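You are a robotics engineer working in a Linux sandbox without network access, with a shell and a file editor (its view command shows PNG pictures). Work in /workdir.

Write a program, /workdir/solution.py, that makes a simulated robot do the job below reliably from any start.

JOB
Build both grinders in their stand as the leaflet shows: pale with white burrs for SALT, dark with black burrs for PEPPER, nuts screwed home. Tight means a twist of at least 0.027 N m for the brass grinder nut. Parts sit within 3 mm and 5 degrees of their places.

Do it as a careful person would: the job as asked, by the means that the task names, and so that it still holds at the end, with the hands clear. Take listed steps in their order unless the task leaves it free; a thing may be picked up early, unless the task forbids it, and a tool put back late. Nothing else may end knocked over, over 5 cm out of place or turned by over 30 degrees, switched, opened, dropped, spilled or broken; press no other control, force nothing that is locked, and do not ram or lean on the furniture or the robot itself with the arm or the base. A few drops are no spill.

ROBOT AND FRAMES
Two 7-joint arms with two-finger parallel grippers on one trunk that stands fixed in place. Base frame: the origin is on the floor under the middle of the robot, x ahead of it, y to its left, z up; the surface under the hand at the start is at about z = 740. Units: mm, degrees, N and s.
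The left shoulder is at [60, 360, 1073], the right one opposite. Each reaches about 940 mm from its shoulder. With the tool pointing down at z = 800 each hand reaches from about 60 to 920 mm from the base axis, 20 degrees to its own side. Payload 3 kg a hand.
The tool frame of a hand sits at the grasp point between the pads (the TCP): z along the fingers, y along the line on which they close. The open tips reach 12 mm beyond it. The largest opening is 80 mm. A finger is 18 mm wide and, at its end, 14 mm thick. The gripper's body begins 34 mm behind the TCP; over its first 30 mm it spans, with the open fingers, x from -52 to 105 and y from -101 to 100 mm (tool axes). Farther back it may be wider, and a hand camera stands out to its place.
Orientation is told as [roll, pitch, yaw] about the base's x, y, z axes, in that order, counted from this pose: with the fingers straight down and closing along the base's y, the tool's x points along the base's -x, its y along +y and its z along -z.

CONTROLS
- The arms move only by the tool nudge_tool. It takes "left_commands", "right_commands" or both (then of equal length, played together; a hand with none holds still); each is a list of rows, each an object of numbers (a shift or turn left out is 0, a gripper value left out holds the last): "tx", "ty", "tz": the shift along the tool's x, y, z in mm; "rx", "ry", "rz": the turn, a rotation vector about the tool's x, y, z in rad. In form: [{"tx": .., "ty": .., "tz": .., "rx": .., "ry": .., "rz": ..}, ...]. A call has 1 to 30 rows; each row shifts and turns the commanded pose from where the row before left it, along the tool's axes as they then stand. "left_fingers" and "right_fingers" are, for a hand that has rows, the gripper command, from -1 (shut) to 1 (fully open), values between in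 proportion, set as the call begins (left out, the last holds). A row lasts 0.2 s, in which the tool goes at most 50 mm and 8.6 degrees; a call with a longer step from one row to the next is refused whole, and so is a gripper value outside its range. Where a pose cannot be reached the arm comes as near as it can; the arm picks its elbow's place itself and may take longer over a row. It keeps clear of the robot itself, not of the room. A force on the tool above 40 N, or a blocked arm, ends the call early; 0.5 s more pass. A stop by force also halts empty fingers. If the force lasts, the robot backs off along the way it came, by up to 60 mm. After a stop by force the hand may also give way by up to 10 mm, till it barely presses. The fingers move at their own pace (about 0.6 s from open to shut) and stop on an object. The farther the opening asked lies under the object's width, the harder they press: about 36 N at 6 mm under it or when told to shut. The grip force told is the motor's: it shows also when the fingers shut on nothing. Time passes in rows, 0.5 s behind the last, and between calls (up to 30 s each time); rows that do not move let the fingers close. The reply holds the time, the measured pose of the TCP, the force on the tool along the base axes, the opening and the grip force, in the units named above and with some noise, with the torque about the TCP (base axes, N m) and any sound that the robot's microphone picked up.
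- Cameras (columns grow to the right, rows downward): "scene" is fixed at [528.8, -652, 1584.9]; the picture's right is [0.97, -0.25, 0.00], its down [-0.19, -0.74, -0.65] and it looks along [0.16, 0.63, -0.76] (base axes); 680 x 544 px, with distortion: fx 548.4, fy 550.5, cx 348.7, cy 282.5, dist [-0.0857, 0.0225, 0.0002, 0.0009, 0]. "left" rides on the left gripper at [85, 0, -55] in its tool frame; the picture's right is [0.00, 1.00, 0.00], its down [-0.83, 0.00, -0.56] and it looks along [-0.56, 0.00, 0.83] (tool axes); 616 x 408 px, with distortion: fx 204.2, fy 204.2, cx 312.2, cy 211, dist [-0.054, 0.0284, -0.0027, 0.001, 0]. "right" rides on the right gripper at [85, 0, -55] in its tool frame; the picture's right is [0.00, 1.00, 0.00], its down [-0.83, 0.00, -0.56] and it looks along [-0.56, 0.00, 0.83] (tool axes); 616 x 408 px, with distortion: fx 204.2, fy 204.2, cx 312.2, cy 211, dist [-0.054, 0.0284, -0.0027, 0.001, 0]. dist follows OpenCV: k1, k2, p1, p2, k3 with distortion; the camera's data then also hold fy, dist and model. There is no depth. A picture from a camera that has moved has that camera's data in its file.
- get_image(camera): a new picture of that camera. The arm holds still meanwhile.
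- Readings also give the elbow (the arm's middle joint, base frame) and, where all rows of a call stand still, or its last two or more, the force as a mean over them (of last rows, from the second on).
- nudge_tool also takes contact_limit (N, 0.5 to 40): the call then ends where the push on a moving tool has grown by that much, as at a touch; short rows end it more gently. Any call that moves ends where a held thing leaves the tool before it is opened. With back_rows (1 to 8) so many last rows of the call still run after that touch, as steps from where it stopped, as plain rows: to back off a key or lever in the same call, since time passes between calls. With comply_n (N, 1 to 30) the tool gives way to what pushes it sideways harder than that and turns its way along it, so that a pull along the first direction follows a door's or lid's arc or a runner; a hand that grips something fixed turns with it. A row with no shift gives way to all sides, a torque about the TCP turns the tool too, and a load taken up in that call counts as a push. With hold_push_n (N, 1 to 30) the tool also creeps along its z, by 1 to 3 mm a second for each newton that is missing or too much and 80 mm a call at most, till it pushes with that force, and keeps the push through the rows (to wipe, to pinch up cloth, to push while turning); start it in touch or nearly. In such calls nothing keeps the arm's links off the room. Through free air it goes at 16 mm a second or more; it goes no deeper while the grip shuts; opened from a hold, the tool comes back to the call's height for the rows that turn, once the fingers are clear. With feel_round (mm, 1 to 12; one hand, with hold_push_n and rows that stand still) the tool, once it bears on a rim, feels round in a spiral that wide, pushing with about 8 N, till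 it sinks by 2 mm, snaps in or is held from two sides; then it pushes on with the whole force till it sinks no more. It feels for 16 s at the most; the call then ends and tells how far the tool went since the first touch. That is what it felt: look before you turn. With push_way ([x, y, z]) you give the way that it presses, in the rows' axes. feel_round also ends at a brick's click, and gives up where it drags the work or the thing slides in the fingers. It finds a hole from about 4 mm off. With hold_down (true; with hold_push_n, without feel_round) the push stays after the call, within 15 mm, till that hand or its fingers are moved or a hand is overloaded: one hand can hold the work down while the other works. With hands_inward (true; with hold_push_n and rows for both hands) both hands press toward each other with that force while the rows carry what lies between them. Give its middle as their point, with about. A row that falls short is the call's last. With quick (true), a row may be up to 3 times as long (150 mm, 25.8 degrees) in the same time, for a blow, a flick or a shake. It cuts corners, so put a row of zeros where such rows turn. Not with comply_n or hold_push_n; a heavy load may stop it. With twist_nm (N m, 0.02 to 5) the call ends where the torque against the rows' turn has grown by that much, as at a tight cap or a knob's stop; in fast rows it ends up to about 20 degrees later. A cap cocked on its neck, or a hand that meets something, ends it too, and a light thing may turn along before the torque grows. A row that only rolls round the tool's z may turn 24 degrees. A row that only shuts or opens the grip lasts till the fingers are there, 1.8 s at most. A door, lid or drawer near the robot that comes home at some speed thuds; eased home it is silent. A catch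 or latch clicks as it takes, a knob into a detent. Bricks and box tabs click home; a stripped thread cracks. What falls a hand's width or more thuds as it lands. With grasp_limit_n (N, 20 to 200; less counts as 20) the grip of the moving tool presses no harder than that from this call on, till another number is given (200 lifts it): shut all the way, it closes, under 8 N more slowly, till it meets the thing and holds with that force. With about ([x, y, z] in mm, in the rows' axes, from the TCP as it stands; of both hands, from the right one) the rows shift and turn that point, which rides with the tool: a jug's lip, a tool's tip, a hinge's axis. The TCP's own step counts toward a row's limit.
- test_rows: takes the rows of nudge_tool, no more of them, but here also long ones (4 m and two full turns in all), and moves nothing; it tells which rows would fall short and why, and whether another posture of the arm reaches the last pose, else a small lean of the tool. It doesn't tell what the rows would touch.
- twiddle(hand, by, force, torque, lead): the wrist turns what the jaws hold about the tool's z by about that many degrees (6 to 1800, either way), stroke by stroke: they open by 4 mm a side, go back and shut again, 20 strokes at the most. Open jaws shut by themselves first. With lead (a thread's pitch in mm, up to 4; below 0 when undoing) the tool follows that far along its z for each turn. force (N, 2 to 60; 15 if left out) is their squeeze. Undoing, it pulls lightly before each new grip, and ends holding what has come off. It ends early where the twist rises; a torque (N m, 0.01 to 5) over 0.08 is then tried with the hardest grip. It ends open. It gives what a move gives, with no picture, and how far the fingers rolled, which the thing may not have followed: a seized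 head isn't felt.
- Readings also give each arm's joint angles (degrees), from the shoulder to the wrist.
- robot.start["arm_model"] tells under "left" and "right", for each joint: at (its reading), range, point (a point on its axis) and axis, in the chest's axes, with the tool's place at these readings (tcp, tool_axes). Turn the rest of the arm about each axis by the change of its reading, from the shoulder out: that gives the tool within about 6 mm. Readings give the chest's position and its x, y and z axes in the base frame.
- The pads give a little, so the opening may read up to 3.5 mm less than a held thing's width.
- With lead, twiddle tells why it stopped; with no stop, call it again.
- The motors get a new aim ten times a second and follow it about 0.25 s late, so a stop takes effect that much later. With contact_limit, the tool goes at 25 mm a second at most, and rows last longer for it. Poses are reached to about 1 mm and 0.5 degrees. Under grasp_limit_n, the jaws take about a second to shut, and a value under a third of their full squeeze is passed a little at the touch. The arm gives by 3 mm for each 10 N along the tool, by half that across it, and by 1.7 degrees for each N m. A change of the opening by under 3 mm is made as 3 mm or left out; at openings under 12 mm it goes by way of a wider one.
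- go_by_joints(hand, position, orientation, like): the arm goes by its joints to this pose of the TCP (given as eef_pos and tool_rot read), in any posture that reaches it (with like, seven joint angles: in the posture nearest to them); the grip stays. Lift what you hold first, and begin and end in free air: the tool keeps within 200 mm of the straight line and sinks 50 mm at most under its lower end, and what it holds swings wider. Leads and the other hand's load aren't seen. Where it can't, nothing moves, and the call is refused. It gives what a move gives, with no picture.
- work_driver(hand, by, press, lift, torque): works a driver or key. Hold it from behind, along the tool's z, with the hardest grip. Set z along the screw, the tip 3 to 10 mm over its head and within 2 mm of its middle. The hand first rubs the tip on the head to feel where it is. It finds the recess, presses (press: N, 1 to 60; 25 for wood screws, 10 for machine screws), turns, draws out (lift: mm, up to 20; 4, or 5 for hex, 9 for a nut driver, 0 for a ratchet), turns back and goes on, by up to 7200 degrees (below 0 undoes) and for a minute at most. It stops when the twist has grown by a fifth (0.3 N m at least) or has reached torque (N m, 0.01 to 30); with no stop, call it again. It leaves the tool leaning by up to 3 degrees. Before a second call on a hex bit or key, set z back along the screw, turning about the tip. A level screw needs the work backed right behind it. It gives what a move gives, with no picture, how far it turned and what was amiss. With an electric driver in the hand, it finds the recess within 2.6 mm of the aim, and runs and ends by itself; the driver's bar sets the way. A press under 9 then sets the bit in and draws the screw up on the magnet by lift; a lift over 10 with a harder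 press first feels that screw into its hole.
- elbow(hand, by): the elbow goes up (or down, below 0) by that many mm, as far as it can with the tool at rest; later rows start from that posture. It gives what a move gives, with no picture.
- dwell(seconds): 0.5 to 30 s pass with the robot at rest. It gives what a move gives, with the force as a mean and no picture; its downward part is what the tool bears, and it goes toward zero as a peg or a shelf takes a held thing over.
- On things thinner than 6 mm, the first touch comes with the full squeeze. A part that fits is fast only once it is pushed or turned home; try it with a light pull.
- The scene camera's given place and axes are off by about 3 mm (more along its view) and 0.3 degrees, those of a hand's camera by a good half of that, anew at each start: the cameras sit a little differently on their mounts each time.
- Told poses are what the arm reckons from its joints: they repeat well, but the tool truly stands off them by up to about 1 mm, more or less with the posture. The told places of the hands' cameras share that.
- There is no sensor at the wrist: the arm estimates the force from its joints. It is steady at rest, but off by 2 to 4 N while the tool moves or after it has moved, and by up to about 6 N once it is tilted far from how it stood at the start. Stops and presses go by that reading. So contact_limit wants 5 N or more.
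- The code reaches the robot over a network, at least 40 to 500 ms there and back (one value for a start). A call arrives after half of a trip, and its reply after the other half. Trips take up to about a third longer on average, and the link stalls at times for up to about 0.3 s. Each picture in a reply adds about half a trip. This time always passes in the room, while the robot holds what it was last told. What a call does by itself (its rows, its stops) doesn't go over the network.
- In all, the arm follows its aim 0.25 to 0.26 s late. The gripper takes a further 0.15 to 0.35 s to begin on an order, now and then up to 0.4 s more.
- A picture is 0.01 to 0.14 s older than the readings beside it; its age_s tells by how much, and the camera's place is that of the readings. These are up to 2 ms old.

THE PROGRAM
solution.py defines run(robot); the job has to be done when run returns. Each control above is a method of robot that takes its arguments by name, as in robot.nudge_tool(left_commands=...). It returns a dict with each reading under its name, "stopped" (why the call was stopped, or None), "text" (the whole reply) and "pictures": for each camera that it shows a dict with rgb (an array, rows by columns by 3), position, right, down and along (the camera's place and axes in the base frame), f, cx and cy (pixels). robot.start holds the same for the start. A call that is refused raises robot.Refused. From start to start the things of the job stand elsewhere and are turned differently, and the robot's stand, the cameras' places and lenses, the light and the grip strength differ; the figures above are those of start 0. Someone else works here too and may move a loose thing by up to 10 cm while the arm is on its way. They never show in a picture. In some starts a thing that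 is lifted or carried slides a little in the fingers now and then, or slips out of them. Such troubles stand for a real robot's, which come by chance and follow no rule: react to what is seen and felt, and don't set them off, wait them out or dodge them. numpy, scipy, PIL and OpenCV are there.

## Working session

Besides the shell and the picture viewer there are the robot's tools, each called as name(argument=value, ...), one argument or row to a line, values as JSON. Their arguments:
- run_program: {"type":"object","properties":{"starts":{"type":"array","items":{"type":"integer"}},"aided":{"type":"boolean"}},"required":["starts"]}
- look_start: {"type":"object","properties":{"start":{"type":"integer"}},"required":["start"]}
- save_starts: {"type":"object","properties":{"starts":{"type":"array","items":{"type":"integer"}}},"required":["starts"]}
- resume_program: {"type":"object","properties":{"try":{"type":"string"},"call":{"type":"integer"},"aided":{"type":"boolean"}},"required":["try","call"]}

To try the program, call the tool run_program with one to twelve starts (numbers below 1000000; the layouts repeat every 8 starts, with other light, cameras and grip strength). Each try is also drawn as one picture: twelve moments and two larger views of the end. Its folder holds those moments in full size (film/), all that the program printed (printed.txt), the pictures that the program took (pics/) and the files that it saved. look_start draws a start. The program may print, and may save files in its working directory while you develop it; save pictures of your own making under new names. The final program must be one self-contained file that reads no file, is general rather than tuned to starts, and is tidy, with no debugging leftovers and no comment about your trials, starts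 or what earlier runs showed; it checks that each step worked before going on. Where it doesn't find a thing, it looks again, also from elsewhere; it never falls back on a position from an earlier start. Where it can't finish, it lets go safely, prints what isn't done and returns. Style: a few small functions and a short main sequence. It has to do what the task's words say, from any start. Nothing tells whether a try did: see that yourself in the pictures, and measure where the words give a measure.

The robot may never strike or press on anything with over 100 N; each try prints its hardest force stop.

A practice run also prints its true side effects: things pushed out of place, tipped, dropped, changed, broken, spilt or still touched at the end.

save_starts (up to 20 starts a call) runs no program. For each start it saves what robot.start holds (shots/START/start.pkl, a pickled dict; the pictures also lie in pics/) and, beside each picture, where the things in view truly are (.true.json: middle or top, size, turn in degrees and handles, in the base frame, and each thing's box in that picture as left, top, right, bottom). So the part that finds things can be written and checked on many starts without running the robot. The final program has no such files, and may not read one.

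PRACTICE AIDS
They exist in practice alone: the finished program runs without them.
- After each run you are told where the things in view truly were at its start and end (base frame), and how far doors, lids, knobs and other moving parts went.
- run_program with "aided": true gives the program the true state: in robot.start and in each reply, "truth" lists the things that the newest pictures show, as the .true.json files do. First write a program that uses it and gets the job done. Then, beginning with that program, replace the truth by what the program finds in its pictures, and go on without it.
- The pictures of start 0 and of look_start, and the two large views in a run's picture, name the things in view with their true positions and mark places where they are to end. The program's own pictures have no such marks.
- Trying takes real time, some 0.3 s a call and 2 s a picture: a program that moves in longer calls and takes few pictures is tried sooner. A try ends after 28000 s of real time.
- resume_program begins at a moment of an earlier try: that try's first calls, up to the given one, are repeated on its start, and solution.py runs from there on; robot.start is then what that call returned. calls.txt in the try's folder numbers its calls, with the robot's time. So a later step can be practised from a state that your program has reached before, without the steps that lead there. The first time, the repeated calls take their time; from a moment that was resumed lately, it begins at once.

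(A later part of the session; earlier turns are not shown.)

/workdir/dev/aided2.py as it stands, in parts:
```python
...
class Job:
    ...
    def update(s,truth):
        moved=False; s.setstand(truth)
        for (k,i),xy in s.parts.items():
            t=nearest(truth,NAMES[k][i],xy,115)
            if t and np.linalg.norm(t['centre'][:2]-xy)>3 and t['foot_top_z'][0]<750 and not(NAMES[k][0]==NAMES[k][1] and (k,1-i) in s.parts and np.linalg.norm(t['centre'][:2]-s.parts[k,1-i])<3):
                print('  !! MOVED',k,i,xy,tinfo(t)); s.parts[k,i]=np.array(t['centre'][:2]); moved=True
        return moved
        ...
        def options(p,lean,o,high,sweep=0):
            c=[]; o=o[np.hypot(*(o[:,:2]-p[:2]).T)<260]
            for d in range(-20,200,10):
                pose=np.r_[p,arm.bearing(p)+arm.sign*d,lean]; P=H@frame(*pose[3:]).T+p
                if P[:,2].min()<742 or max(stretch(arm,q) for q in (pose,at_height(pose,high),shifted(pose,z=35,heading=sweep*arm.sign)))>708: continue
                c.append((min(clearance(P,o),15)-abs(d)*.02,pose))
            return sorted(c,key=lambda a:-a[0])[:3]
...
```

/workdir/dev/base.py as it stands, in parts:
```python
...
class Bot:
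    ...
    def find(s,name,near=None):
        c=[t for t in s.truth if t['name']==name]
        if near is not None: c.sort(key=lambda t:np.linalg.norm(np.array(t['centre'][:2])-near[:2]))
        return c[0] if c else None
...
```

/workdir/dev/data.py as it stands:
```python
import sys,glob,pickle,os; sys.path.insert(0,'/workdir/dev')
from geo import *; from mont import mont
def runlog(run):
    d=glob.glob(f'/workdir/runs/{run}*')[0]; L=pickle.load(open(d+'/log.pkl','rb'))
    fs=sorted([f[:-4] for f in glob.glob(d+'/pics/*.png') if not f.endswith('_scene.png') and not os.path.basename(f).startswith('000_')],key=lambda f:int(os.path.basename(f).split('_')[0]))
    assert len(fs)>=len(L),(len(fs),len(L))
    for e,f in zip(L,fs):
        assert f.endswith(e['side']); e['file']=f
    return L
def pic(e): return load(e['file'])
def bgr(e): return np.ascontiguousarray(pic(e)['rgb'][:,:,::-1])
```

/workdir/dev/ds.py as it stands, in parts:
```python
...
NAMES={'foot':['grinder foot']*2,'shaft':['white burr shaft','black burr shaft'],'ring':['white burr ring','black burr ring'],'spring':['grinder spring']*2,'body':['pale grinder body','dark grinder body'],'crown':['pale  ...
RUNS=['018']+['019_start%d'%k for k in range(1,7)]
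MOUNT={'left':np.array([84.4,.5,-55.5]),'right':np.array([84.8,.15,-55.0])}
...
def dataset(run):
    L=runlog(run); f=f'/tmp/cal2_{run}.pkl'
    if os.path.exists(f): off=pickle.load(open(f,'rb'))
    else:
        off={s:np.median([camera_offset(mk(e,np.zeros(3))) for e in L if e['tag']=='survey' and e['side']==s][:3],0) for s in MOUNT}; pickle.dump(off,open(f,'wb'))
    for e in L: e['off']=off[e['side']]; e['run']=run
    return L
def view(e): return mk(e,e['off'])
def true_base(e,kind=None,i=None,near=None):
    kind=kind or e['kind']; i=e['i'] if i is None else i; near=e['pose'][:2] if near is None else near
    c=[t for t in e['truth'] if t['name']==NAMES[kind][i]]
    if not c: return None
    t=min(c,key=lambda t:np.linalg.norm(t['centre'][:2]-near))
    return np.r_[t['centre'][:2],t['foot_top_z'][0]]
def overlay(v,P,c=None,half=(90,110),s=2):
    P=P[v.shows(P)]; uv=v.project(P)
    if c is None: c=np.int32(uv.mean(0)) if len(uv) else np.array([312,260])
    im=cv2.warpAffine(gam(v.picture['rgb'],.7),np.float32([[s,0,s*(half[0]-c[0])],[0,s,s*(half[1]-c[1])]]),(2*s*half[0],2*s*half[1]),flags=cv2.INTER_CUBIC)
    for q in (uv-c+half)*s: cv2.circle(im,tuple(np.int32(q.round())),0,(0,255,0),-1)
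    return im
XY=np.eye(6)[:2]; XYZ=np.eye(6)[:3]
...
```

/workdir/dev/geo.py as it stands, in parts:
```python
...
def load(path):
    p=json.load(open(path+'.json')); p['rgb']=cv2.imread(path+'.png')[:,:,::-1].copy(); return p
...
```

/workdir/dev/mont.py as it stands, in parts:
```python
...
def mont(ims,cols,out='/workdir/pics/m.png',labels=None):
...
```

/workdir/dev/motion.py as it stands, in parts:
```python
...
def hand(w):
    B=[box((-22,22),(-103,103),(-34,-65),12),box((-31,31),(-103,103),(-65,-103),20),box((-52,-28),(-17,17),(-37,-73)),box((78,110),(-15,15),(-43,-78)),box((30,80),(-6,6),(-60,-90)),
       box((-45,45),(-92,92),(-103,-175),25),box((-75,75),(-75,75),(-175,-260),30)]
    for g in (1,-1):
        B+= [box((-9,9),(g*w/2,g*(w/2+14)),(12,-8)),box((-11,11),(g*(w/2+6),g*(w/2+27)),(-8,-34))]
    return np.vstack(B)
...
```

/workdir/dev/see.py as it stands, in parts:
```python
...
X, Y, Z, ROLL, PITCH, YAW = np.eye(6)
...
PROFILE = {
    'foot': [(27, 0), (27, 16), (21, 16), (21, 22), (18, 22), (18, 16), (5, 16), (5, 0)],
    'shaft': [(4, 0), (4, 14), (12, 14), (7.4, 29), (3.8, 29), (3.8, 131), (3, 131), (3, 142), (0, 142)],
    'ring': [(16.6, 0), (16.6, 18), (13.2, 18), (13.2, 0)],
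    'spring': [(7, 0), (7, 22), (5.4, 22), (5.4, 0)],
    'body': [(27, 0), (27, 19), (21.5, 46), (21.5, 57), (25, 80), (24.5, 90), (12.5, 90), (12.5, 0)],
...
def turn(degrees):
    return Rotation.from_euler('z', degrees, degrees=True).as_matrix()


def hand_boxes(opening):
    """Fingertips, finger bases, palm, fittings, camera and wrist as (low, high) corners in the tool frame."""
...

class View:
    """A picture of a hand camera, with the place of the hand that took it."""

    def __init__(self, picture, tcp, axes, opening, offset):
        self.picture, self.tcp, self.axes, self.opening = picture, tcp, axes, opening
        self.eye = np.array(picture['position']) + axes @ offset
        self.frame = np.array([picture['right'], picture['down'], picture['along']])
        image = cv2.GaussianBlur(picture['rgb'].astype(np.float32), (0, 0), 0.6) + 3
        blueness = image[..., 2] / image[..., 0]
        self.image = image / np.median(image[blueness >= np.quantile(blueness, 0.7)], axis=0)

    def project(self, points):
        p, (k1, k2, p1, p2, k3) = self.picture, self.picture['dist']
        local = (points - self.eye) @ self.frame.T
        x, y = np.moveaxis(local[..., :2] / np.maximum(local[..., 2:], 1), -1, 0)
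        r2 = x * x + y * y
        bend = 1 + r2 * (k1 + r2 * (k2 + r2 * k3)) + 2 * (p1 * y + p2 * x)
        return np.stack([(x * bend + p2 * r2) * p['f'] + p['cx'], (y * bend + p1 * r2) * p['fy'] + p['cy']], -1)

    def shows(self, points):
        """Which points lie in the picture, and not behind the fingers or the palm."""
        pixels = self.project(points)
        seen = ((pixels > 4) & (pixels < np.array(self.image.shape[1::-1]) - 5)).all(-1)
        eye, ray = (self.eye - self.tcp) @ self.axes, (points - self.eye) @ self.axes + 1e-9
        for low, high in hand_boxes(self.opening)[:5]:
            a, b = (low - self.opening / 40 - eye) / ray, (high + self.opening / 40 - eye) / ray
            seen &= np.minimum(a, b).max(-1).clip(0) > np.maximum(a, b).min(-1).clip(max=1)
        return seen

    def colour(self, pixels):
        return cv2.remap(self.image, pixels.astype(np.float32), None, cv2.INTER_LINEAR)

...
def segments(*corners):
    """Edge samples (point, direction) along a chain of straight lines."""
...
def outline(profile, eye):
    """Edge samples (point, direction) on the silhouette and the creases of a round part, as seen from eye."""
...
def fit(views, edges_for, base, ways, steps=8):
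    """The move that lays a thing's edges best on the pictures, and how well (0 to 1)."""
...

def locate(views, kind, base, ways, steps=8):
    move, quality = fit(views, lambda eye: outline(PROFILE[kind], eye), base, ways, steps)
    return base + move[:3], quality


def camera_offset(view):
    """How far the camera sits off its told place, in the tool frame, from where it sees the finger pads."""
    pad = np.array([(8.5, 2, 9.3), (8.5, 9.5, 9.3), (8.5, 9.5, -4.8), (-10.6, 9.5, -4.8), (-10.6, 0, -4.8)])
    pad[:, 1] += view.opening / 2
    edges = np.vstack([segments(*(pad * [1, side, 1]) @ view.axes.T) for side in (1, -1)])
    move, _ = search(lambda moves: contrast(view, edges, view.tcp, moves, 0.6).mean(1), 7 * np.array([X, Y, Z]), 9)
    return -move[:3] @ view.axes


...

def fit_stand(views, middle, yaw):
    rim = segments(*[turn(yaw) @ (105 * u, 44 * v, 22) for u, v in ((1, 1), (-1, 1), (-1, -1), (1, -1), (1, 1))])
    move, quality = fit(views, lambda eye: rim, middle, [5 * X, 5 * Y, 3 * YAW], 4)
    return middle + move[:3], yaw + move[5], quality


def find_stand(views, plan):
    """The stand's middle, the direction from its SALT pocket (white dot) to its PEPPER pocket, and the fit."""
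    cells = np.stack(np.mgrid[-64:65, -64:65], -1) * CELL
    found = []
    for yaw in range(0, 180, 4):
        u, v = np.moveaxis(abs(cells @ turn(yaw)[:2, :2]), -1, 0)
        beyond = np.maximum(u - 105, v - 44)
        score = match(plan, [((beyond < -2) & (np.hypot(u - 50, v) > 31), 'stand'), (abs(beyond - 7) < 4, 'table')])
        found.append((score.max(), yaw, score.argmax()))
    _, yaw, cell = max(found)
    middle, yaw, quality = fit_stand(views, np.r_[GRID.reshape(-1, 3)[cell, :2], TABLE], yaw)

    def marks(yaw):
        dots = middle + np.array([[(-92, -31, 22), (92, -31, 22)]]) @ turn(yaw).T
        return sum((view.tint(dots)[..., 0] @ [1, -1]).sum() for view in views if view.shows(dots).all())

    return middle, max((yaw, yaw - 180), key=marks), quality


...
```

```bash
cd /workdir; for r in 011 012 013 014 015 016 017; do echo "== $r"; grep -n "twiddle" runs/${r}_start0/solution.py | cut -c1-170 | tail -3; grep -E "rolled|short|holds" runs/${r}_start0/printed.txt | cut -c1-200 | uniq -c | tail -7; done; head -3 runs/018_start0/calls.txt; ls -la --time-style=full-iso runs/018_start0/pics | awk '{print $7,$9}' | sed -n '4~40p' | cut -c1-8,19-
```

```text
== 011
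98:        b.call('twiddle',hand=h,by=360,force=15,torque=0.06,lead=0.8); nut('tw'); print(b.last['right_joint angles'])
      1    >> ['fingers rolled: 360.0', 'strokes: 3']
      2    >> ['fingers rolled: 360.0', 'strokes: 4']
      2    >> ['fingers rolled: 360.0', 'strokes: 3']
      2    >> ['fingers rolled: 360.0', 'strokes: 4']
      1    >> ['fingers rolled: 360.0', 'strokes: 3']
      1    >> ['fingers rolled: 360.0', 'strokes: 4']
== 012
== 013
== 014
97:        b.call('twiddle',hand=h,by=60,force=15,torque=tq,lead=0.8); nut('tq %g'%tq)
      6    >> ['fingers rolled: 2.0', 'strokes: 2', 'stopped: the twist at the wrist rose to the torque asked for']
      1    >> ['fingers rolled: 9.0', 'strokes: 2', 'stopped: the twist at the wrist rose to the torque asked for']
      1    >> ['fingers rolled: 12.0', 'strokes: 2', 'stopped: the twist at the wrist rose to the torque asked for']
== 015
== 016
== 017
      1 {'stopped': None, 'text': 'right hand would fall short: row 1 (row 1: the arm is stretched; short by 67.0 mm and 0.0 degrees; no clear posture reaches the last pose from here)', 'right hand would fall
1 1.3 s nudge_tool
2 7.0 s nudge_tool
3 7.8 s nudge_tool
00:00:00 000_left.json
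00:00:00 076_right.json
00:00:00 160_right.json
00:00:00 241_right.json
00:00:00 321_left.json
00:00:00 391_left.json
00:00:00 477_left.json
00:00:00 553_right.json
00:00:00 625_right.json
```

```bash
cd /workdir; for r in runs/018_start0 runs/019_start*; do echo "== $r"; grep -E "plan |MOVED|MISSED|BLOCKED|HIGH|SLIP|felt" $r/printed.txt | grep -B1 -E "MOVED|MISSED|BLOCKED|HIGH|SLIP|felt" | cut -c1-170 | grep -v '^--' | head -14; done; python - <<'E'
import pickle
s=pickle.load(open('/workdir/shots/0/start.pkl','rb'))
print([ (k,type(v).__name__) for k,v in s.items()])
m=s['arm_model']['left']
print(m.keys() if isinstance(m,dict) else type(m))
for side in ('left','right'):
    m=s['arm_model'][side]
    J=m['joints'] if 'joints' in m else m
    print([j['range'] for j in J])
print(type(s['pictures']['left']['position']))
E
```

```text
== runs/018_start0
 plan foot 0 left clear 15 15 [640.  118.  762.9 -22.6  10. ] [760.8  15.1 776.9 -26.2  10. ]
    felt t 69.5 [757.5  18.1 779.2 -26.4  10.3] F [-0.2 -0.1 -1.2] w 53.0 j [  23.   59.    4.   73.   -4.   37. -179.]
 plan foot 1 right clear 15 14 [646.  -42.  762.9  28.5  10. ] [787.2 -77.1 776.9 -18.7  10. ]
    felt t 119.2 [786.5 -79.1 776.2 -18.7  10.2] F [-2.9  1.   1.1] w 53.0 j [  27.   61.   -7.   69.   -0.   42. -137.]
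 plan ring 0 left clear 15 15 [654.  252.  757.9 -10.3  20. ] [759.8  14.1 875.9 -26.3  20. ]
  !! MOVED ring 0 [654. 252.] ([615.0, 203.0, 749.0], 'yaw', -60.0, 'tilt', 0, [740.0, 758.0])
 plan ring 0 left clear 15 15 [615.  203.  757.9 -15.8  20. ] [759.8  14.1 875.9 -26.3  20. ]
  !! MOVED ring 0 [615. 203.] ([592.0, 174.0, 749.0], 'yaw', -59.0, 'tilt', 0, [740.0, 758.0])
== runs/019_start1
 plan foot 0 left clear 15 15 [665.  177.  762.9 -26.8  10. ] [781.3  41.  776.9 -23.9  10. ]
  !! MOVED foot 0 [665. 177.] ([628.0, 107.0, 751.0], 'yaw', -83.0, 'tilt', 0, [740.0, 762.0])
 plan foot 0 left clear 15 15 [628.  107.  762.9 -24.   10. ] [781.3  41.  776.9 -23.9  10. ]
    felt t 75.2 [781.9  39.7 776.1 -22.3   9.9] F [-0.7  0.2  0.6] w 53.1 j [   8.   66.   25.   66.  -32.   45. -164.]
 plan foot 1 right clear 15 15 [ 626.  -187.   762.9   17.    10. ] [734.7 -43.  776.9  25.2  10. ]
  !! STAND MOVED ([756.0, -2.0, 751.0], 'yaw', -119.0, 'tilt', 0, [740.0, 762.0])
    felt t 118.0 [732.5 -47.4 776.7  26.7   9.9] F [ 1.1 -1.5  0. ] w 53.1 j [  22.   53.    4.   85.   -5.   32. -179.]
 plan ring 1 right clear 15 15 [ 693.  -197.   757.9   -5.6   20. ] [732.7 -45.  875.9  25.1  20. ]
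    inhand fwd -0.8 side 0.1 bottom -187.2 tilt 0 w 33.6 !! SLIP
    inhand fwd -46.0 side -119.2 bottom -186.7 tilt 0 w 33.6 !! SLIP
== runs/019_start2
 plan foot 0 left clear 15 15 [627.  104.  762.9 -24.3  10. ] [792.5  41.4 776.9 -23.5  10. ]
    felt t 60.9 [792.5  42.1 776.7 -23.7  10. ] F [ 0.9 -0.1  1. ] w 53.0 j [  11.   67.   20.   62.  -25.   45. -170.]
 plan foot 1 right clear 15 15 [ 641.  -180.   762.9   17.2   10. ] [747.5 -43.4 776.9  24.7  10. ]
    felt t 108.1 [745.4 -45.3 776.1  26.7   8.2] F [-0.2 -0.4 -0.4] w 51.7 j [  21.   56.    4.   79.   -4.   37. -180.]
 plan shaft 0 right clear 15 15 [ 852.  -321.   865.7   12.8   25. ] [792.5  41.4 877.7  28.7  25. ]
  !! STAND MOVED ([768.0, -3.0, 751.0], 'yaw', -118.0, 'tilt', 0, [740.0, 762.0])
== runs/019_start3
 plan foot 0 left clear 15 15 [624.  141.  762.9 -21.2  10. ] [736.2  40.7 776.9 -25.3  10. ]
    felt t 84.4 [733.   42.3 776.1 -24.5  10.2] F [5.5 5.5 6.4] w 53.4 j [   9.   56.   20.   83.  -28.   35. -164.]
 plan foot 1 right clear 15 14 [628.  -90.  762.9  25.4  10. ] [765.8 -50.7 776.9 -16.3  10. ]
  !! STAND MOVED ([749.0, -4.0, 751.0], 'yaw', -72.0, 'tilt', 0, [740.0, 762.0])
== runs/019_start4
 plan foot 1 right clear 14 15 [ 655.  -128.   762.9   -8.7   10. ] [777.2 -87.2 776.9  20.8  10. ]
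    felt t 96.4 [776.5 -88.7 777.1  20.7  10. ] F [-1.6  0.1  1.6] w 53.2 j [  22.   57.   -1.   77.    1.   36. -180.]
== runs/019_start5
 plan foot 0 left clear 15 15 [638.  165.  762.9 -28.6  10. ] [733.8  37.8 776.9 -25.6  10. ]
    felt t 78.9 [724.   39.7 776.7 -26.8  10.7] F [ 6.9 -5.3  6.9] w 52.7 j [   7.   55.   22.   86.  -30.   33. -164.]
 plan foot 1 right clear 15 14 [ 624.  -183.   762.9   17.4   10. ] [768.2 -51.8 776.9 -16.5  10. ]
  !! STAND MOVED ([746.0, -7.0, 751.0], 'yaw', -67.0, 'tilt', 0, [740.0, 762.0])
    felt t 137.0 [759.3 -52.1 776.2 -15.7  10.1] F [ 1.2 -4.7  5.8] w 53.2 j [  24.   58.    1.   74.  -12.   40. -131.]
 plan shaft 0 right clear 15 15 [ 882.  -197.   865.7   11.2   25. ] [727.2  37.2 877.7  30.8  25. ]
  !! STAND MOVED ([742.0, -6.0, 751.0], 'yaw', -69.0, 'tilt', 0, [740.0, 762.0])
== runs/019_start6
 plan foot 1 right clear 15 15 [651.  -44.  762.9  28.1  10. ] [795.  -94.7 776.9  29.8  10. ]
    felt t 106.0 [793.9 -99.4 776.4  31.    9.9] F [-1.9  1.4  2.3] w 53.0 j [  13.   61.    9.   71.   -7.   39. -189.]
 plan spring 1 right clear 14 15 [ 730.  -221.   756.5   21.7    0. ] [795.  -95.7 872.5  29.8   0. ]
  !! MOVED crown 1 [ 684. -278.] ([649.0, -332.0, 759.0], 'yaw', -102.0, 'tilt', 0, [740.0, 779.0])
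[('stopped', 'NoneType'), ('text', 'str'), ('t', 'float'), ('left_eef_pos', 'list'), ('left_tool_rot', 'list'), ('left_contact_force', 'list'), ('left_moment', 'list'), ('left_grip_width', 'float'), ('left_gripper_force', 'float'), ('left_joint angles', 'list'), ('left_elbow', 'list'), ('right_eef_pos', 'list'), ('right_tool_rot', 'list'), ('right_contact_force', 'list'), ('right_moment', 'list'), ('right_grip_width', 'float'), ('right_gripper_force', 'float'), ('right_joint angles', 'list'), ('right_elbow', 'list'), ('chest position', 'list'), ('chest axes', 'list'), ('pictures', 'dict'), ('arm_model', 'dict')]
dict_keys(['at', 'range', 'point', 'axis', 'slides', 'tcp', 'tool_axes'])Traceback (most recent call last):
  File "<stdin>", line 9, in <module>
TypeError: string indices must be integers, not 'str'
```

```bash
cd /workdir; cp dev/motion.py dev/motion_old.py; python - <<'E'
import pickle
s=pickle.load(open('/workdir/shots/0/start.pkl','rb'))
for side in ('left','right'): print(s['arm_model'][side]['range'])
E
cat > dev/arm.py <<'E'


HIGH = 945.0  # an empty hand at this height clears everything on the table
REACH = 710.0


class Trouble(Exception):
    """A step did not work."""


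def frame(heading, lean):
    """Tool axes with the camera on the side of heading and the fingers leaning that way."""
    return Rotation.from_euler('ZY', [heading, -lean], degrees=True).as_matrix() * [1, -1, -1]


def shifted(pose, x=0, y=0, z=0, heading=0):
    return pose + [x, y, z, heading, 0]


def at_height(pose, z):
    return np.r_[pose[:2], z, pose[3:]]


class Arm:
    """One arm with its hand camera. A pose is [x, y, z, heading, lean] of the TCP."""

    def __init__(self, robot, side, readings):
        self.robot, self.side, self.readings = robot, side, readings
        self.sign = 1 if side == 'left' else -1
        self.home = np.array([580, 400 * self.sign, 1000, 0, 10.0])
        picture = robot.start['pictures'][side]
        self.mount = (picture['position'] - self.read('eef_pos')) @ self.axes
        self.offset = camera_offset(View(picture, self.read('eef_pos'), self.axes, self.width, np.zeros(3)))

    def read(self, name):
        return np.array(self.readings[f'{self.side}_{name}'], float)

    @property
    def width(self):
        return float(self.read('grip_width'))

    @property
    def axes(self):
        return Rotation.from_euler('xyz', self.read('tool_rot'), degrees=True).as_matrix() * [-1, 1, -1]

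    @property
    def pose(self):
        place, axes = self.read('eef_pos'), self.axes
        least = self.bearing(place) + 110 * self.sign - 180
        heading = (np.degrees(np.arctan2(axes[0, 1], -axes[1, 1])) - least) % 360 + least
        return np.r_[place, heading, np.degrees(np.arctan2(axes[2, 0], -axes[2, 2]))]

    def bearing(self, place):
        return np.degrees(np.arctan2(place[1] - 360 * self.sign, place[0] - 60))

    def stretch(self, pose):
        """How far the wrist would be from the shoulder."""
        along = frame(*pose[3:])[:, 2]
        wrist = pose[:3] - 210 * along - (60, 360 * self.sign, 1073)
        return np.hypot(wrist @ along, np.linalg.norm(np.cross(wrist, along)) - 88)

    def look(self):
        reply = self.robot.get_image(camera=self.side)
        self.truth = reply.get('truth')  #D
        picture = reply['pictures'][self.side]
        return View(picture, picture['position'] - self.axes @ self.mount, self.axes, self.width, self.offset)

    def call(self, control, **arguments):
        """Runs a control and returns why it stopped, if it did."""
        self.readings.update(getattr(self.robot, control)(**arguments))
        trace(self, control, arguments)  #D
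        return self.readings['stopped']

    def nudge(self, rows, width=None, **options):
        if width is not None:
            options[self.side + '_fingers'] = min(width, 80) / 40 - 1
        return self.call('nudge_tool', **{self.side + '_commands': rows}, **options)

    def rows(self, path, step=40, swing=7):
        """Rows of at most step mm and swing degrees that lead through the poses of path."""
        last, axes, rows = self.pose, self.axes, []
        for goal in path:
            count = int(max(np.linalg.norm((goal - last)[:3]) / step, np.linalg.norm((goal - last)[3:]) / swing)) + 1
            for pose in np.linspace(last, goal, count + 1)[1:]:
                ahead = frame(*pose[3:])
                row = np.r_[(goal - last)[:3] @ axes / count, Rotation.from_matrix(axes.T @ ahead).as_rotvec()]
                rows.append(dict(zip(('tx', 'ty', 'tz', 'rx', 'ry', 'rz'), row.tolist())))
                axes = ahead
            last = goal
        return rows

    def reaches(self, path):
        return 'short' not in self.robot.test_rows(**{self.side + '_commands': self.rows(path, 900, 60)})['text']

    def feel_to(self, goal, step=40, **options):
        """Moves straight towards goal and tells whether something stopped the hand."""
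        rows = self.rows([goal], step)
        return any(self.nudge(rows[k:k + 30], **options) for k in range(0, len(rows), 30))

    def move(self, goal, step=40, **options):
        for _ in range(2):
            self.feel_to(goal, step, **options)
            if np.linalg.norm(self.pose - goal) < 8:
                return
        raise Trouble(f'the {self.side} hand does not get to {goal[:3].round()}')

    def settle(self, goal):
        for _ in range(4):
            self.nudge(self.rows([goal], 20) + [{}])
            if np.linalg.norm((self.pose - goal)[:2]) < 0.35:
                return

    def rise(self, height=HIGH):
        if self.pose[2] < height - 3:
            self.move(at_height(self.pose, height), 25)

    def travel(self, goal, **options):
        self.rise(goal[2])
        self.move(goal, 35, **options)

    def lower(self, height, step=1.5):
        """Goes straight down to height or to a light touch, and tells how far above height it is then."""
        way = height - self.pose[2]
        count = int(abs(way) / step) + 1
        rows = count * [dict(zip(('tx', 'ty', 'tz'), (self.axes[2] * way / count).tolist()))]
        any(self.nudge(rows[k:k + 30], contact_limit=6) for k in range(0, count, 30))
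        return self.pose[2] - height

    def press(self, push, rows, **options):
        return self.nudge(rows, hold_push_n=push, push_way=(-self.axes[2]).tolist(), **options)

    def grip(self, width, **options):
        for _ in range(2):
            self.nudge([{}], width, **options)

    def holds(self, width):
        return abs(self.width - width + 1) < 3 and self.read('gripper_force') > 12

    def swing_to(self, pose, joints):
        """Goes by the joints to a pose that needs another posture of the arm."""
        angles = Rotation.from_matrix(frame(*pose[3:]) * [-1, 1, -1]).as_euler('xyz', degrees=True)
        self.call('go_by_joints', hand=self.side, position=pose[:3].tolist(), orientation=angles.tolist(), like=joints)

    def park(self):
        if np.linalg.norm(self.pose - self.home) > 8:
            self.travel(self.home)
E
cat > dev/probe.py <<'E'

def trace(arm,c,a):
    ex=[l for l in arm.readings['text'].split('\n') if not l.startswith(('t:','left_','right_','chest','left joints','right joints'))]
    if ex: print('      >>',c,str(ex)[:150])
STANDS=[(774,-31,-74),(758,-1,-119),(770,-1,-118),(751,-5,-72),(796,-43,-113),(751,-7,-69),(800,-47,-96),(790,-44,-77)]
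def run(robot):
    np.set_printoptions(precision=0,suppress=True,linewidth=200)
    rd=dict(robot.start); arms=[Arm(robot,s,rd) for s in ('left','right')]
    for a in arms: a.park()
    n=int(robot.start['right_eef_pos'][0]*10)
    for i in (0,1):
      for x,y,yaw in [STANDS[k] for k in (0,1,4,5,6)]:
        a,o=arms[i],arms[1-i]
        xy=np.array([x,y])+(turn(yaw)@[50*(2*i-1),0,0])[:2]; b=a.bearing(xy)
        for lean in range(20):
            p=np.r_[xy,911,b,lean]
            if a.stretch(p)<712: break
        mid=0 if lean else 60
        p=shifted(p,heading=mid*a.sign)
        a.travel(at_height(p,HIGH),width=34); a.move(p)
        away=yaw+180*i; hd=away+np.clip((b-away+180)%360-180,-90,90)
        hp=np.r_[xy,872,hd+180*o.sign,-84]; along=np.r_[frame(*hp[3:])[:,2],0,0]; hp=hp-8*along; pre=hp-90*along
        try:
            o.nudge([{}],78); o.swing_to(shifted(pre,z=60),[95,90,-75,80,-40,40,95]); o.move(pre); o.move(hp,15)
            res=[]
            for g in (1,-1):
                t=robot.test_rows(**{a.side+'_commands':[{'rz':g*np.radians(10)}]*20})['text']
                res.append(t[t.find('(row'):][:48] if 'short' in t else 'ok')
            print(i,xy,'lean',lean,'err',a.pose-p,o.pose-hp,'j',a.read('joint angles'),o.read('joint angles'),res)
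            o.move(pre,15); o.move(shifted(pre,z=60))
        except (Trouble,robot.Refused) as e: print(i,xy,'FAIL',str(e)[:200],o.pose)
        o.swing_to(o.home,[0,0,0,125,0,45,-180])
      a.park()
E
cat dev/see.py dev/arm.py dev/probe.py > solution.py
```

```text
[[-164.0, 164.0], [-99.0, 99.0], [-164.0, 164.0], [6.0, 174.0], [-164.0, 164.0], [-33.0, 179.0], [-209.0, 119.0]]
[[-164.0, 164.0], [-99.0, 99.0], [-164.0, 164.0], [6.0, 174.0], [-164.0, 164.0], [-33.0, 179.0], [-209.0, 119.0]]
```

run_program(
  starts=[0],
  aided=true,
)

```text
start 0: the program ran to its end; ended at 119 s after 76 calls; force stops 0; side effects: none; picture: runs/023_start0/film.png
truly, at the start (base frame, mm): grinder stand middle [774.0, -31.0, 751.0], turned -74.0 degrees; grinder foot middle [640.0, 118.0, 751.0], turned -84.0 degrees; white burr shaft middle [861.0, -310.0, 818.0], turned -86.0 degrees; white burr ring middle [654.0, 252.0, 749.0], turned -58.0 degrees; grinder spring middle [829.0, 127.0, 751.0], turned -107.0 degrees; pale grinder body middle [895.0, 302.0, 785.0], turned -94.0 degrees; pale grinder crown middle [784.0, 278.0, 759.0], turned -73.0 degrees; grinder foot middle [646.0, -42.0, 751.0], turned -58.0 degrees; black burr shaft middle [856.0, -240.0, 818.0], turned -86.0 degrees; black burr ring middle [632.0, -233.0, 749.0], turned -67.0 degrees; grinder spring middle [809.0, -176.0, 751.0], turned -97.0 degrees; dark grinder body middle [813.0, 193.0, 785.0], turned -80.0 degrees; dark grinder crown middle [707.0, -288.0, 759.0], turned -72.0 degrees; brass grinder nut middle [886.0, 370.0, 748.0], turned -130.0 degrees; brass grinder nut middle [752.0, -381.0, 748.0], turned -68.0 degrees; shaft block middle [858.0, -275.0, 749.0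], turned -86.0 degrees
truly, at the end (base frame, mm): grinder stand middle [774.0, -31.0, 751.0], turned -74.0 degrees; grinder foot middle [640.0, 118.0, 751.0], turned -84.0 degrees; white burr shaft middle [861.0, -310.0, 818.0], turned -86.0 degrees; white burr ring middle [654.0, 252.0, 749.0], turned -58.0 degrees; grinder spring middle [829.0, 127.0, 751.0], turned -107.0 degrees; pale grinder body middle [895.0, 302.0, 785.0], turned -94.0 degrees; pale grinder crown middle [784.0, 278.0, 759.0], turned -73.0 degrees; grinder foot middle [646.0, -42.0, 751.0], turned -58.0 degrees; black burr shaft middle [856.0, -240.0, 818.0], turned -86.0 degrees; black burr ring middle [632.0, -233.0, 749.0], turned -67.0 degrees; grinder spring middle [809.0, -176.0, 751.0], turned -97.0 degrees; dark grinder body middle [813.0, 193.0, 785.0], turned -80.0 degrees; dark grinder crown middle [707.0, -288.0, 759.0], turned -72.0 degrees; brass grinder nut middle [886.0, 370.0, 748.0], turned -130.0 degrees; brass grinder nut middle [752.0, -381.0, 748.0], turned -68.0 degrees; drying rack arm middle [761.0, 528.0, 760.0], turned -90.0 degrees
0 [760.  17.] FAIL it found no way there; nothing moved [ 580. -399. 1000.    0.   10.]
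0 [782.  43.] FAIL it found no way there; nothing moved [ 580. -400. 1000.    0.   10.]
0 [816.   3.] lean 11 err [-1.  1. -0. -0.  1.] [ 0.  2. -0. -0. -0.] j [  21.   62.    8.   47.   -8.   59. -177.] [ 73.  92. -72.  70. -23.  30. 114.] ['(row 5: joint 7 at its end (1 is at the shoulder', 'ok']
0 [733.  40.] FAIL it found no way there; nothing moved [ 580. -400. 1000.    0.   10.]
0 [805.   3.] lean 8 err [ 1. -0.  0. -0.  0.] [ 0.  0. -0.  0. -0.] j [  21.   63.   10.   45.   -9.   64. -178.] [ 75.  92. -73.  73. -22.  29. 115.] ['(row 5: joint 7 at its end (1 is at the shoulder', 'ok']
1 [788. -79.] FAIL it found no way there; nothing moved [ 580.  399. 1002.    0.   10.]
1 [734. -45.] FAIL it found no way there; nothing moved [ 580.  399. 1000.    0.   10.]
1 [776. -89.] FAIL it found no way there; nothing moved [ 580.  399. 1000.    0.   10.]
1 [769. -54.] FAIL it found no way there; nothing moved [ 580.  400. 1000.    0.   10.]
1 [795. -97.] FAIL it found no way there; nothing moved [ 580.  399. 1000.    0.   10.]
```

```bash
cd /workdir; sed -i 's/mid=0 if lean else 60/mid=0/; s/for x,y,yaw in \[STANDS\[k\] for k in (0,1,4,5,6)\]/for x,y,yaw in STANDS+[(810,20,-60),(735,20,-120)]/; s/\]\*20})/]*14})/; s/\[:48\]/[:28]/' dev/probe.py; sed -i "s/'j',a.read('joint angles'),o.read('joint angles')/'j7',a.read('joint angles')[6],o.read('joint angles')/" dev/probe.py; cat dev/see.py dev/arm.py dev/probe.py > solution.py
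```

```text
(no output)
```

run_program(
  starts=[0],
  aided=true,
)

```text
start 0: the program ran to its end; ended at 527 s after 244 calls; force stops 0; side effects: none; picture: runs/024_start0/film.png
truly, at the start (base frame, mm): grinder stand middle [774.0, -31.0, 751.0], turned -74.0 degrees; grinder foot middle [640.0, 118.0, 751.0], turned -84.0 degrees; white burr shaft middle [861.0, -310.0, 818.0], turned -86.0 degrees; white burr ring middle [654.0, 252.0, 749.0], turned -58.0 degrees; grinder spring middle [829.0, 127.0, 751.0], turned -107.0 degrees; pale grinder body middle [895.0, 302.0, 785.0], turned -94.0 degrees; pale grinder crown middle [784.0, 278.0, 759.0], turned -73.0 degrees; grinder foot middle [646.0, -42.0, 751.0], turned -58.0 degrees; black burr shaft middle [856.0, -240.0, 818.0], turned -86.0 degrees; black burr ring middle [632.0, -233.0, 749.0], turned -67.0 degrees; grinder spring middle [809.0, -176.0, 751.0], turned -97.0 degrees; dark grinder body middle [813.0, 193.0, 785.0], turned -80.0 degrees; dark grinder crown middle [707.0, -288.0, 759.0], turned -72.0 degrees; brass grinder nut middle [886.0, 370.0, 748.0], turned -130.0 degrees; brass grinder nut middle [752.0, -381.0, 748.0], turned -68.0 degrees; shaft block middle [858.0, -275.0, 749.0], turned -86.0 degrees
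truly, at the end (base frame, mm): grinder stand middle [774.0, -31.0, 751.0], turned -74.0 degrees; grinder foot middle [640.0, 118.0, 751.0], turned -84.0 degrees; white burr shaft middle [861.0, -310.0, 818.0], turned -86.0 degrees; white burr ring middle [654.0, 252.0, 749.0], turned -58.0 degrees; grinder spring middle [829.0, 127.0, 751.0], turned -107.0 degrees; pale grinder body middle [895.0, 302.0, 785.0], turned -94.0 degrees; pale grinder crown middle [784.0, 278.0, 759.0], turned -73.0 degrees; grinder foot middle [646.0, -42.0, 751.0], turned -58.0 degrees; black burr shaft middle [856.0, -240.0, 818.0], turned -86.0 degrees; black burr ring middle [632.0, -233.0, 749.0], turned -67.0 degrees; grinder spring middle [809.0, -176.0, 751.0], turned -97.0 degrees; dark grinder body middle [813.0, 193.0, 785.0], turned -80.0 degrees; dark grinder crown middle [707.0, -288.0, 759.0], turned -72.0 degrees; brass grinder nut middle [886.0, 370.0, 748.0], turned -130.0 degrees; brass grinder nut middle [752.0, -381.0, 748.0], turned -68.0 degrees; drying rack arm middle [761.0, 528.0, 760.0], turned -90.0 degrees
7 at its end (', 'ok']
0 [816.   3.] lean 11 err [ 0. -1. -0. -0.  0.] [-1.  1.  1. -0.  0.] j7 -178.3 [ 73.  91. -72.  70. -24.  30. 115.] ['(row 5: joint 7 at its end (', 'ok']
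0 [733.  40.] lean 0 err [-1. -1.  1.  0. -0.] [ 1. -0.  0.  0. -0.] j7 -177.6 [ 88.  89. -72.  85. -22.  31. 116.] ['(row 6: joint 7 at its end (', 'ok']
0 [805.   3.] lean 8 err [-0. -0.  1.  0. -0.] [ 1.  0. -1.  0.  0.] j7 -178.0 [ 75.  92. -72.  73. -22.  29. 114.] ['(row 5: joint 7 at its end (', 'ok']
0 [779.   5.] lean 1 err [-1. -0. -0. -0. -0.] [ 0.  0.  0.  0. -0.] j7 -178.4 [ 81.  91. -73.  80. -21.  28. 115.] ['(row 5: joint 7 at its end (', 'ok']
0 [785.  63.] lean 0 err [1. 1. 1. 0. 0.] [-0.  0. -0.  0.  0.] j7 -178.2 [ 77.  92. -72.  68. -22.  32. 113.] ['(row 6: joint 7 at its end (', 'ok']
0 [760.  63.] lean 0 err [ 0.  0.  0. -0.  0.] [ 0. -1. -0.  0.  0.] j7 -177.9 [ 78.  90. -68.  67. -21.  44. 112.] ['(row 6: joint 7 at its end (', 'ok']
1 [788. -79.] lean 0 err [-0. -0. -0. -0.  0.] [-1. -0.  1.  0. -0.] j7 -178.5 [ 75.  92. -71.  64. -23.  34. 113.] ['ok', '(row 6: joint 7 at its end (']
1 [734. -45.] lean 0 err [-1.  0.  0.  0. -0.] [-1.  0. -1. -0.  0.] j7 -177.6 [ 88.  91. -72.  84. -19.  30. 114.] ['ok', '(row 6: joint 7 at its end (']
1 [747. -45.] lean 0 err [ 1. -1.  0. -0.  0.] [-0. -0. -0. -0.  0.] j7 -177.2 [ 85.  90. -72.  81. -22.  31. 116.] ['ok', '(row 6: joint 7 at its end (']
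1 [766. -53.] lean 0 err [ 0. -0. -0.  0.  0.] [-0.  0. -1. -0. -0.] j7 -178.2 [ 81.  91. -72.  75. -22.  31. 114.] ['ok', '(row 6: joint 7 at its end (']
1 [776. -89.] lean 0 err [-0.  0.  0.  0.  0.] [-1. -1. -0.  0.  0.] j7 -178.1 [ 76.  91. -70.  65. -24.  35. 113.] ['ok', '(row 6: joint 7 at its end (']
1 [769. -54.] lean 0 err [-0. -0. -1.  0. -0.] [ 0. -1.  0. -0. -0.] j7 -178.6 [ 80.  90. -71.  74. -23.  32. 115.] ['ok', '(row 6: joint 7 at its end (']
1 [795. -97.] lean 0 err [-1.  0. -1.  0.  0.] [-0.  0. -1.  0. -0.] j7 -178.4 [ 71.  93. -71.  56. -22.  36. 111.] ['ok', '(row 6: joint 7 at its end (']
1 [801. -93.] lean 0 err [ 0. -0.  0. -1.  1.] [ 0.  1. -1.  0.  0.] j7 -178.0 [ 70.  93. -71.  55. -21.  36. 110.] ['ok', '(row 6: joint 7 at its end (']
1 [835. -23.] lean 14 err [-0.  0. -1.  0.  0.] [-1. -1. -0. -0.  0.] j7 -178.0 [ 62.  93. -68.  48. -23.  46. 110.] ['ok', '(row 5: joint 7 at its end (']
1 [710. -23.] lean 0 err [-0. -1. -0.  0. -0.] [-1. -0. -0.  0. -0.] j7 -177.4 [ 93.  90. -72.  92. -18.  30. 115.] ['ok', '(row 7: joint 7 at its end (']
```

```bash
cd /workdir; python - <<'E'
import re
s=open('dev/see.py').read()
s=s.replace('''class View:
''','''def behind(eye, points, low, high):
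    """Which points a box hides from eye."""
    a, b = (np.array([low, high])[:, None] - eye) / (points.reshape(-1, 3) - eye + 1e-9)
    return (np.minimum(a, b).max(-1).clip(0) < np.maximum(a, b).min(-1).clip(max=1)).reshape(points.shape[:-1])


class View:
''')
s=s.replace('''        self.eye = np.array(picture['position']) + axes @ offset
''','''        self.eye = np.array(picture['position']) + axes @ offset
        self.screens = []
''')
old=s[s.index('        """Which points lie in the picture'):s.index('    def colour')]
s=s.replace(old,'''        """Which points lie in the picture, and not behind the fingers, the palm or one of the screens."""
        pixels = self.project(points)
        seen = ((pixels > 4) & (pixels < np.array(self.image.shape[1::-1]) - 5)).all(-1)
        eye, local = (self.eye - self.tcp) @ self.axes, (points - self.tcp) @ self.axes
        for low, high in hand_boxes(self.opening)[:5]:
            seen &= ~behind(eye, local, low - self.opening / 40, high + self.opening / 40)
        for low, high in self.screens:
            seen &= ~behind(self.eye, points, low, high)
        return seen

''')
old=s[s.index('def locate('):s.index('def camera_offset')]
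s=s.replace(old,'''def locate(views, kind, base, ways, steps=8, above=0):
    """Where a part stands near base, and the fit. Only its edges higher than above are used."""
    def edges_for(eye):
        edges = outline(PROFILE[kind], eye)
        return edges[base[2] + edges[:, 2] > above]

    move, quality = fit(views, edges_for, base, ways, steps)
    return base + move[:3], quality


''')
old=s[s.index('def fit_stand('):s.index('def find_stand')]
s=s.replace(old,'''def fit_stand(views, middle, yaw, span=5):
    """The stand's middle and direction from its rim and its pockets, and the fit."""
    angle = np.radians(np.arange(0, 361, 8))
    chains = [[(105 * u, 44 * v, 22) for u, v in ((1, 1), (-1, 1), (-1, -1), (1, -1), (1, 1))]]
    chains += [np.c_[side + 27.5 * np.cos(angle), 27.5 * np.sin(angle), 22 + 0 * angle] for side in (-50, 50)]
    edges = np.vstack([segments(*chain @ turn(yaw).T) for chain in chains])
    move, quality = fit(views, lambda eye: edges, middle, [span * X, span * Y, 0.6 * span * YAW], 4)
    return middle + move[:3], yaw + move[5], quality


''')
open('dev/see2.py','w').write(s)
E
cat > /tmp/t1.py <<'E'
import sys; sys.path.insert(0,'/workdir/dev')
import see2 as S2, see as S1
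from ds import *
import ds
def v2(e):
    p=pic(e); return S2.View(p,np.array(p['position'])-e['axes']@MOUNT[e['side']],e['axes'],e['width'],e['off'])
def size(kind): return np.max(PROFILE[kind],0)
rng=np.random.default_rng(0)
for run in RUNS:
    L=dataset(run)
    for i in (0,1):
        out=[]
        for e in L:
            if e.get('kind')=='foot' and e['i']==i and e['tag'] in('target','entry'):
                v=v2(e); st=[t for t in e['truth'] if t['name']=='grinder stand'][0]
                tb=true_base(e); b,q=S2.locate([v],'foot',np.r_[tb[:2],e['pose'][2]-(9.5+12*np.cos(np.radians(e['pose'][4]))+9*np.sin(np.radians(e['pose'][4])))],2*XY)
                r,h=size('foot'); v.screens=[(b-[r,r,0],b+[r,r,h])]
                m0=np.r_[st['centre'][:2],740.]; u=np.array([50*(2*i-1),0,0]); tp=m0+turn(st['yaw'])@u
                o=f"{e['tag']} foot{(b-tb)[:2].round(1)}"
                for S in (S1,S2):
                    m,y,q=S.fit_stand([v],m0+[1.5,-1.5,0],st['yaw']+1); o+=f" {(m+turn(y)@u-tp)[:2].round(1)} q{q:.2f}"
                out.append(o)
        print(run[-6:],i,' | '.join(out))
E
python /tmp/t1.py
```

```text
018 0 target foot[-0.2 -0.1] [-0.5  1. ] q0.66 [-0.7  0.9] q0.71 | entry foot[-0.1  0.1] [-0.2  0.4] q0.53 [-0.6  0.5] q0.61
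018 1 target foot[-0.7 -0.1] [0.2 0.2] q0.60 [0.2 0.1] q0.60 | entry foot[0.1 0.3] [0.3 0.8] q0.48 [0.4 0.8] q0.53
start1 0 target foot[-1.6  0.9] [-0.2  0.2] q0.65 [-0.5  0.2] q0.71 | entry foot[-0.6  0.4] [-0.2  0.1] q0.52 [-0.1  0. ] q0.63
start1 1 target foot[-0.3  0.2] [ 0.8 -1.3] q0.65 [ 0.6 -1.5] q0.61 | entry foot[-0.  -0.3] [ 0.5 -0.9] q0.59 [ 0.4 -1.4] q0.48
start2 0 target foot[-0.4 -0.1] [-0.9  0.5] q0.64 [-1.   0.5] q0.70 | entry foot[-0.3  0.2] [-1.   0.1] q0.55 [-0.9  0.1] q0.65
start2 1 target foot[-0.9  0.6] [0.5 1.5] q0.63 [0.6 1.7] q0.59 | entry foot[0.  0.9] [0.4 0.4] q0.53 [0.1 0.2] q0.44
start3 0 target foot[-0.7  0.2] [0.9 0.7] q0.65 [0.9 0.7] q0.70 | entry foot[-0.4 -0.1] [ 2.9 -1.9] q0.52 [ 0.5 -0.2] q0.62
start3 1 target foot[-0.9 -0.4] [0.6 0.6] q0.61 [0.7 0.5] q0.58 | entry foot[-1.5 -0.2] [3.  1.1] q0.56 [0.6 0.3] q0.59
start4 0 target foot[-0.3  1.4] [0.5 0.3] q0.66 [0.5 0.3] q0.71 | entry foot[-0.5  0.3] [-0.  -0.2] q0.54 [ 0.1 -0.3] q0.62
start4 1 target foot[ 0.2 -0.3] [-0.5 -0.1] q0.64 [-0.4  0.2] q0.62 | entry foot[0.6 0.8] [ 1.2 -0.3] q0.52 [-0.4 -0.3] q0.43
start5 0 target foot[-0.3  0.3] [0.3 0.7] q0.67 [0.2 0.6] q0.72 | entry foot[-0.5 -0.3] [ 1.3 -0.2] q0.59 [0.9 0.3] q0.61
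start5 1 target foot[ 0.8 -0. ] [-0.6 -0.1] q0.63 [-0.5 -0.2] q0.63 | entry foot[-0.9 -0.3] [-0.8 -0.1] q0.60 [-0.5 -0. ] q0.59
start6 0 target foot[0.2 0.5] [0.5 0. ] q0.61 [0.5 0.1] q0.66 | entry foot[-0.1  0.2] [3.3 0.1] q0.45 [0.2 0.6] q0.58
start6 1 target foot[-0.2 -0.5] [0.8 0.4] q0.61 [0.7 0.4] q0.59 | entry foot[-0.3  0. ] [2.3 0.4] q0.51 [0.4 0.6] q0.45
```

```bash
cd /workdir; cp dev/see.py dev/see1.py; cp dev/see2.py dev/see.py; cat > /tmp/t2.py <<'E'
import sys; sys.path.insert(0,'/workdir/dev')
from ds import *
np.set_printoptions(precision=1)
TIPS={'foot':9.5,'shaft':104,'ring':3.5,'spring':4.5,'body':70,'crown':9,'nut':3.5}
G={'shaft':('foot',754,763),'ring':('shaft',759,862),'spring':('shaft',759,862),'body':('foot',754,763),'crown':('shaft',759,862),'nut':('crown',853,861)}
for kind in G:
  gk,gz,ab=G[kind]; print('==',kind,'on',gk); rows=[]
  for run in RUNS:
    L=dataset(run)
    for i in (0,1):
        row=[]
        for e in L:
            if e.get('kind')==kind and e['i']==i and e['tag'] in('target','entry'):
                v=view(e); l=np.radians(e['pose'][4])
                b=np.r_[e['pose'][:2],e['pose'][2]-(TIPS[kind]+12*np.cos(l)+9*np.sin(l))]
                r,h=np.max(PROFILE[kind],0); v.screens=[(b-[r,r,0],b+[r,r,h])]
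                near=[x for x in L if x.get('kind')==kind and x['i']==i and x['tag']=='entry']
                if not near: continue
                tb=true_base(e,gk,i,near[0]['pose'][:2])
                if tb is None: row+=[9,9,0]; continue
                p,q=locate([v],gk,np.r_[tb[:2]+[1,-1],gz],4*XY,above=ab); row+=[*(p-tb)[:2],q]
        if len(row)==6: rows.append(row)
  R=np.array(rows); np.set_printoptions(precision=2)
  print(' target err sd',R[:,:2].std(0),'max',abs(R[:,:2]).max(0),'q',R[:,2].min().round(2),R[:,2].mean().round(2))
  print(' entry q',R[:,5].round(2)); print(' entry-target',np.hypot(*(R[:,3:5]-R[:,:2]).T).round(1),(R[:,3:5]-R[:,:2]).mean(0)); print(' target-truth',np.hypot(*R[:,:2].T).round(1))
E
python /tmp/t2.py
```

```text
== shaft on foot
 target err sd [0.73 0.66] max [1.54 2.56] q 0.38 0.44
 entry q [0.5  0.51 0.48 0.51 0.51 0.48 0.55 0.49 0.58 0.56 0.52 0.47 0.52 0.47]
 entry-target [0.6 0.8 0.1 0.6 1.6 1.5 0.9 1.4 1.2 0.9 0.4 0.7 0.5 0.5] [ 0.02 -0.68]
 target-truth [1.4 1.7 0.2 0.5 2.7 2.2 1.1 2.3 1.7 1.3 1.2 0.9 1.  1.4]
== ring on shaft
 target err sd [1.61 0.86] max [3.75 3.24] q 0.52 0.67
 entry q [0.   0.   0.2  0.26 0.18 0.   0.   0.   0.   0.   0.   0.   0.  ]
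 entry-target [6.3 5.6 2.5 4.4 3.7 5.1 5.9 5.5 6.  5.4 6.1 5.2 6.9] [-1.54 -4.22]
 target-truth [0.5 0.6 2.4 5.  1.1 1.  0.8 1.7 0.6 0.8 0.3 3.4 1.1]
== spring on shaft
 target err sd [2.12 2.18] max [5.75 5.22] q 0.44 0.62
 entry q [0.58 0.51 0.54 0.47 0.57 0.5  0.54 0.52 0.58 0.45 0.53 0.55]
 entry-target [2.2 2.1 2.2 0.8 3.5 5.2 6.5 0.2 1.1 5.1 7.8 0.9] [-0.98 -0.02]
 target-truth [1.4 1.6 1.1 1.8 2.7 0.8 6.3 0.4 1.  0.4 7.7 0.8]
== body on foot
 target err sd [1.53 0.83] max [3.72 2.47] q 0.39 0.49
 entry q [0. 0. 0. 0. 0. 0. 0. 0. 0. 0. 0. 0.]
 entry-target [6.3 5.5 7.5 5.4 6.9 7.1 7.1 6.9 7.2 5.8 5.6 5.7] [-2.24 -5.8 ]
 target-truth [3.9 1.  4.5 1.8 1.1 1.7 1.4 1.  1.4 1.2 0.9 0.2]
== crown on shaft
 target err sd [0.45 0.56] max [0.78 0.95] q 0.62 0.73
 entry q [0. 0. 0. 0. 0. 0. 0. 0.]
 entry-target [5.7 5.8 5.1 6.9 4.9 6.5 5.7 5.3] [-2.75 -5.05]
 target-truth [0.2 0.5 0.9 1.1 1.  0.7 0.6 0.7]
== nut on crown
 target err sd [0.52 0.43] max [0.93 0.8 ] q 0.48 0.56
 entry q [0.56 0.53 0.58 0.58]
 entry-target [0.2 0.9 0.4 0.5] [0.24 0.36]
 target-truth [1.  0.8 0.9 0.5]
```

```bash
cd /workdir; cat > /tmp/t3.py <<'E'
import sys; sys.path.insert(0,'/workdir/dev')
from ds import *
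TIPS={'foot':9.5,'shaft':104,'ring':3.5,'spring':4.5,'body':70,'crown':9,'nut':3.5}
G={'shaft':('foot',754,763),'ring':('shaft',759,862),'spring':('shaft',759,862),'body':('foot',754,763),'crown':('shaft',759,862),'nut':('crown',853,861)}
ims=[];lab=[]
for kind,run,i,tag in [('shaft','019_start2',0,'target'),('shaft','019_start2',0,'entry'),('shaft','019_start3',1,'target'),('body','018',0,'target'),
   ('body','019_start2',0,'target'),('ring','019_start2',0,'target'),('spring','019_start4',0,'target'),('spring','019_start4',0,'entry'),('spring','019_start6',0,'target'),('spring','019_start6',0,'entry'),('spring','019_start3',1,'entry'),('crown','018',0,'target')]:
    gk,gz,ab=G[kind]; L=dataset(run)
    e=[x for x in L if x.get('kind')==kind and x['i']==i and x['tag']==tag][0]; near=[x for x in L if x.get('kind')==kind and x['i']==i and x['tag']=='entry']
    v=view(e); l=np.radians(e['pose'][4]); b=np.r_[e['pose'][:2],e['pose'][2]-(TIPS[kind]+12*np.cos(l)+9*np.sin(l))]
    r,h=np.max(PROFILE[kind],0); v.screens=[(b-[r,r,0],b+[r,r,h])]
    tb=true_base(e,gk,i,near[0]['pose'][:2]); p,q=locate([v],gk,np.r_[tb[:2]+[1,-1],gz],4*XY,above=ab)
    E=outline(PROFILE[gk],v.eye-p)[:,:3]+p; E=E[E[:,2]>ab]
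    t=[t for t in e['truth'] if t['name']==NAMES['shaft'][i]]
    ims.append(overlay(v,E,half=(42,42),s=4)); lab.append(f"{kind} {tag} {(p-tb)[:2].round(1)} t{t[0]['tilt'] if t else ''}")
mont(ims,4,'/tmp/a.png',lab)
E
python /tmp/t3.py
```

```text
(no output)
```

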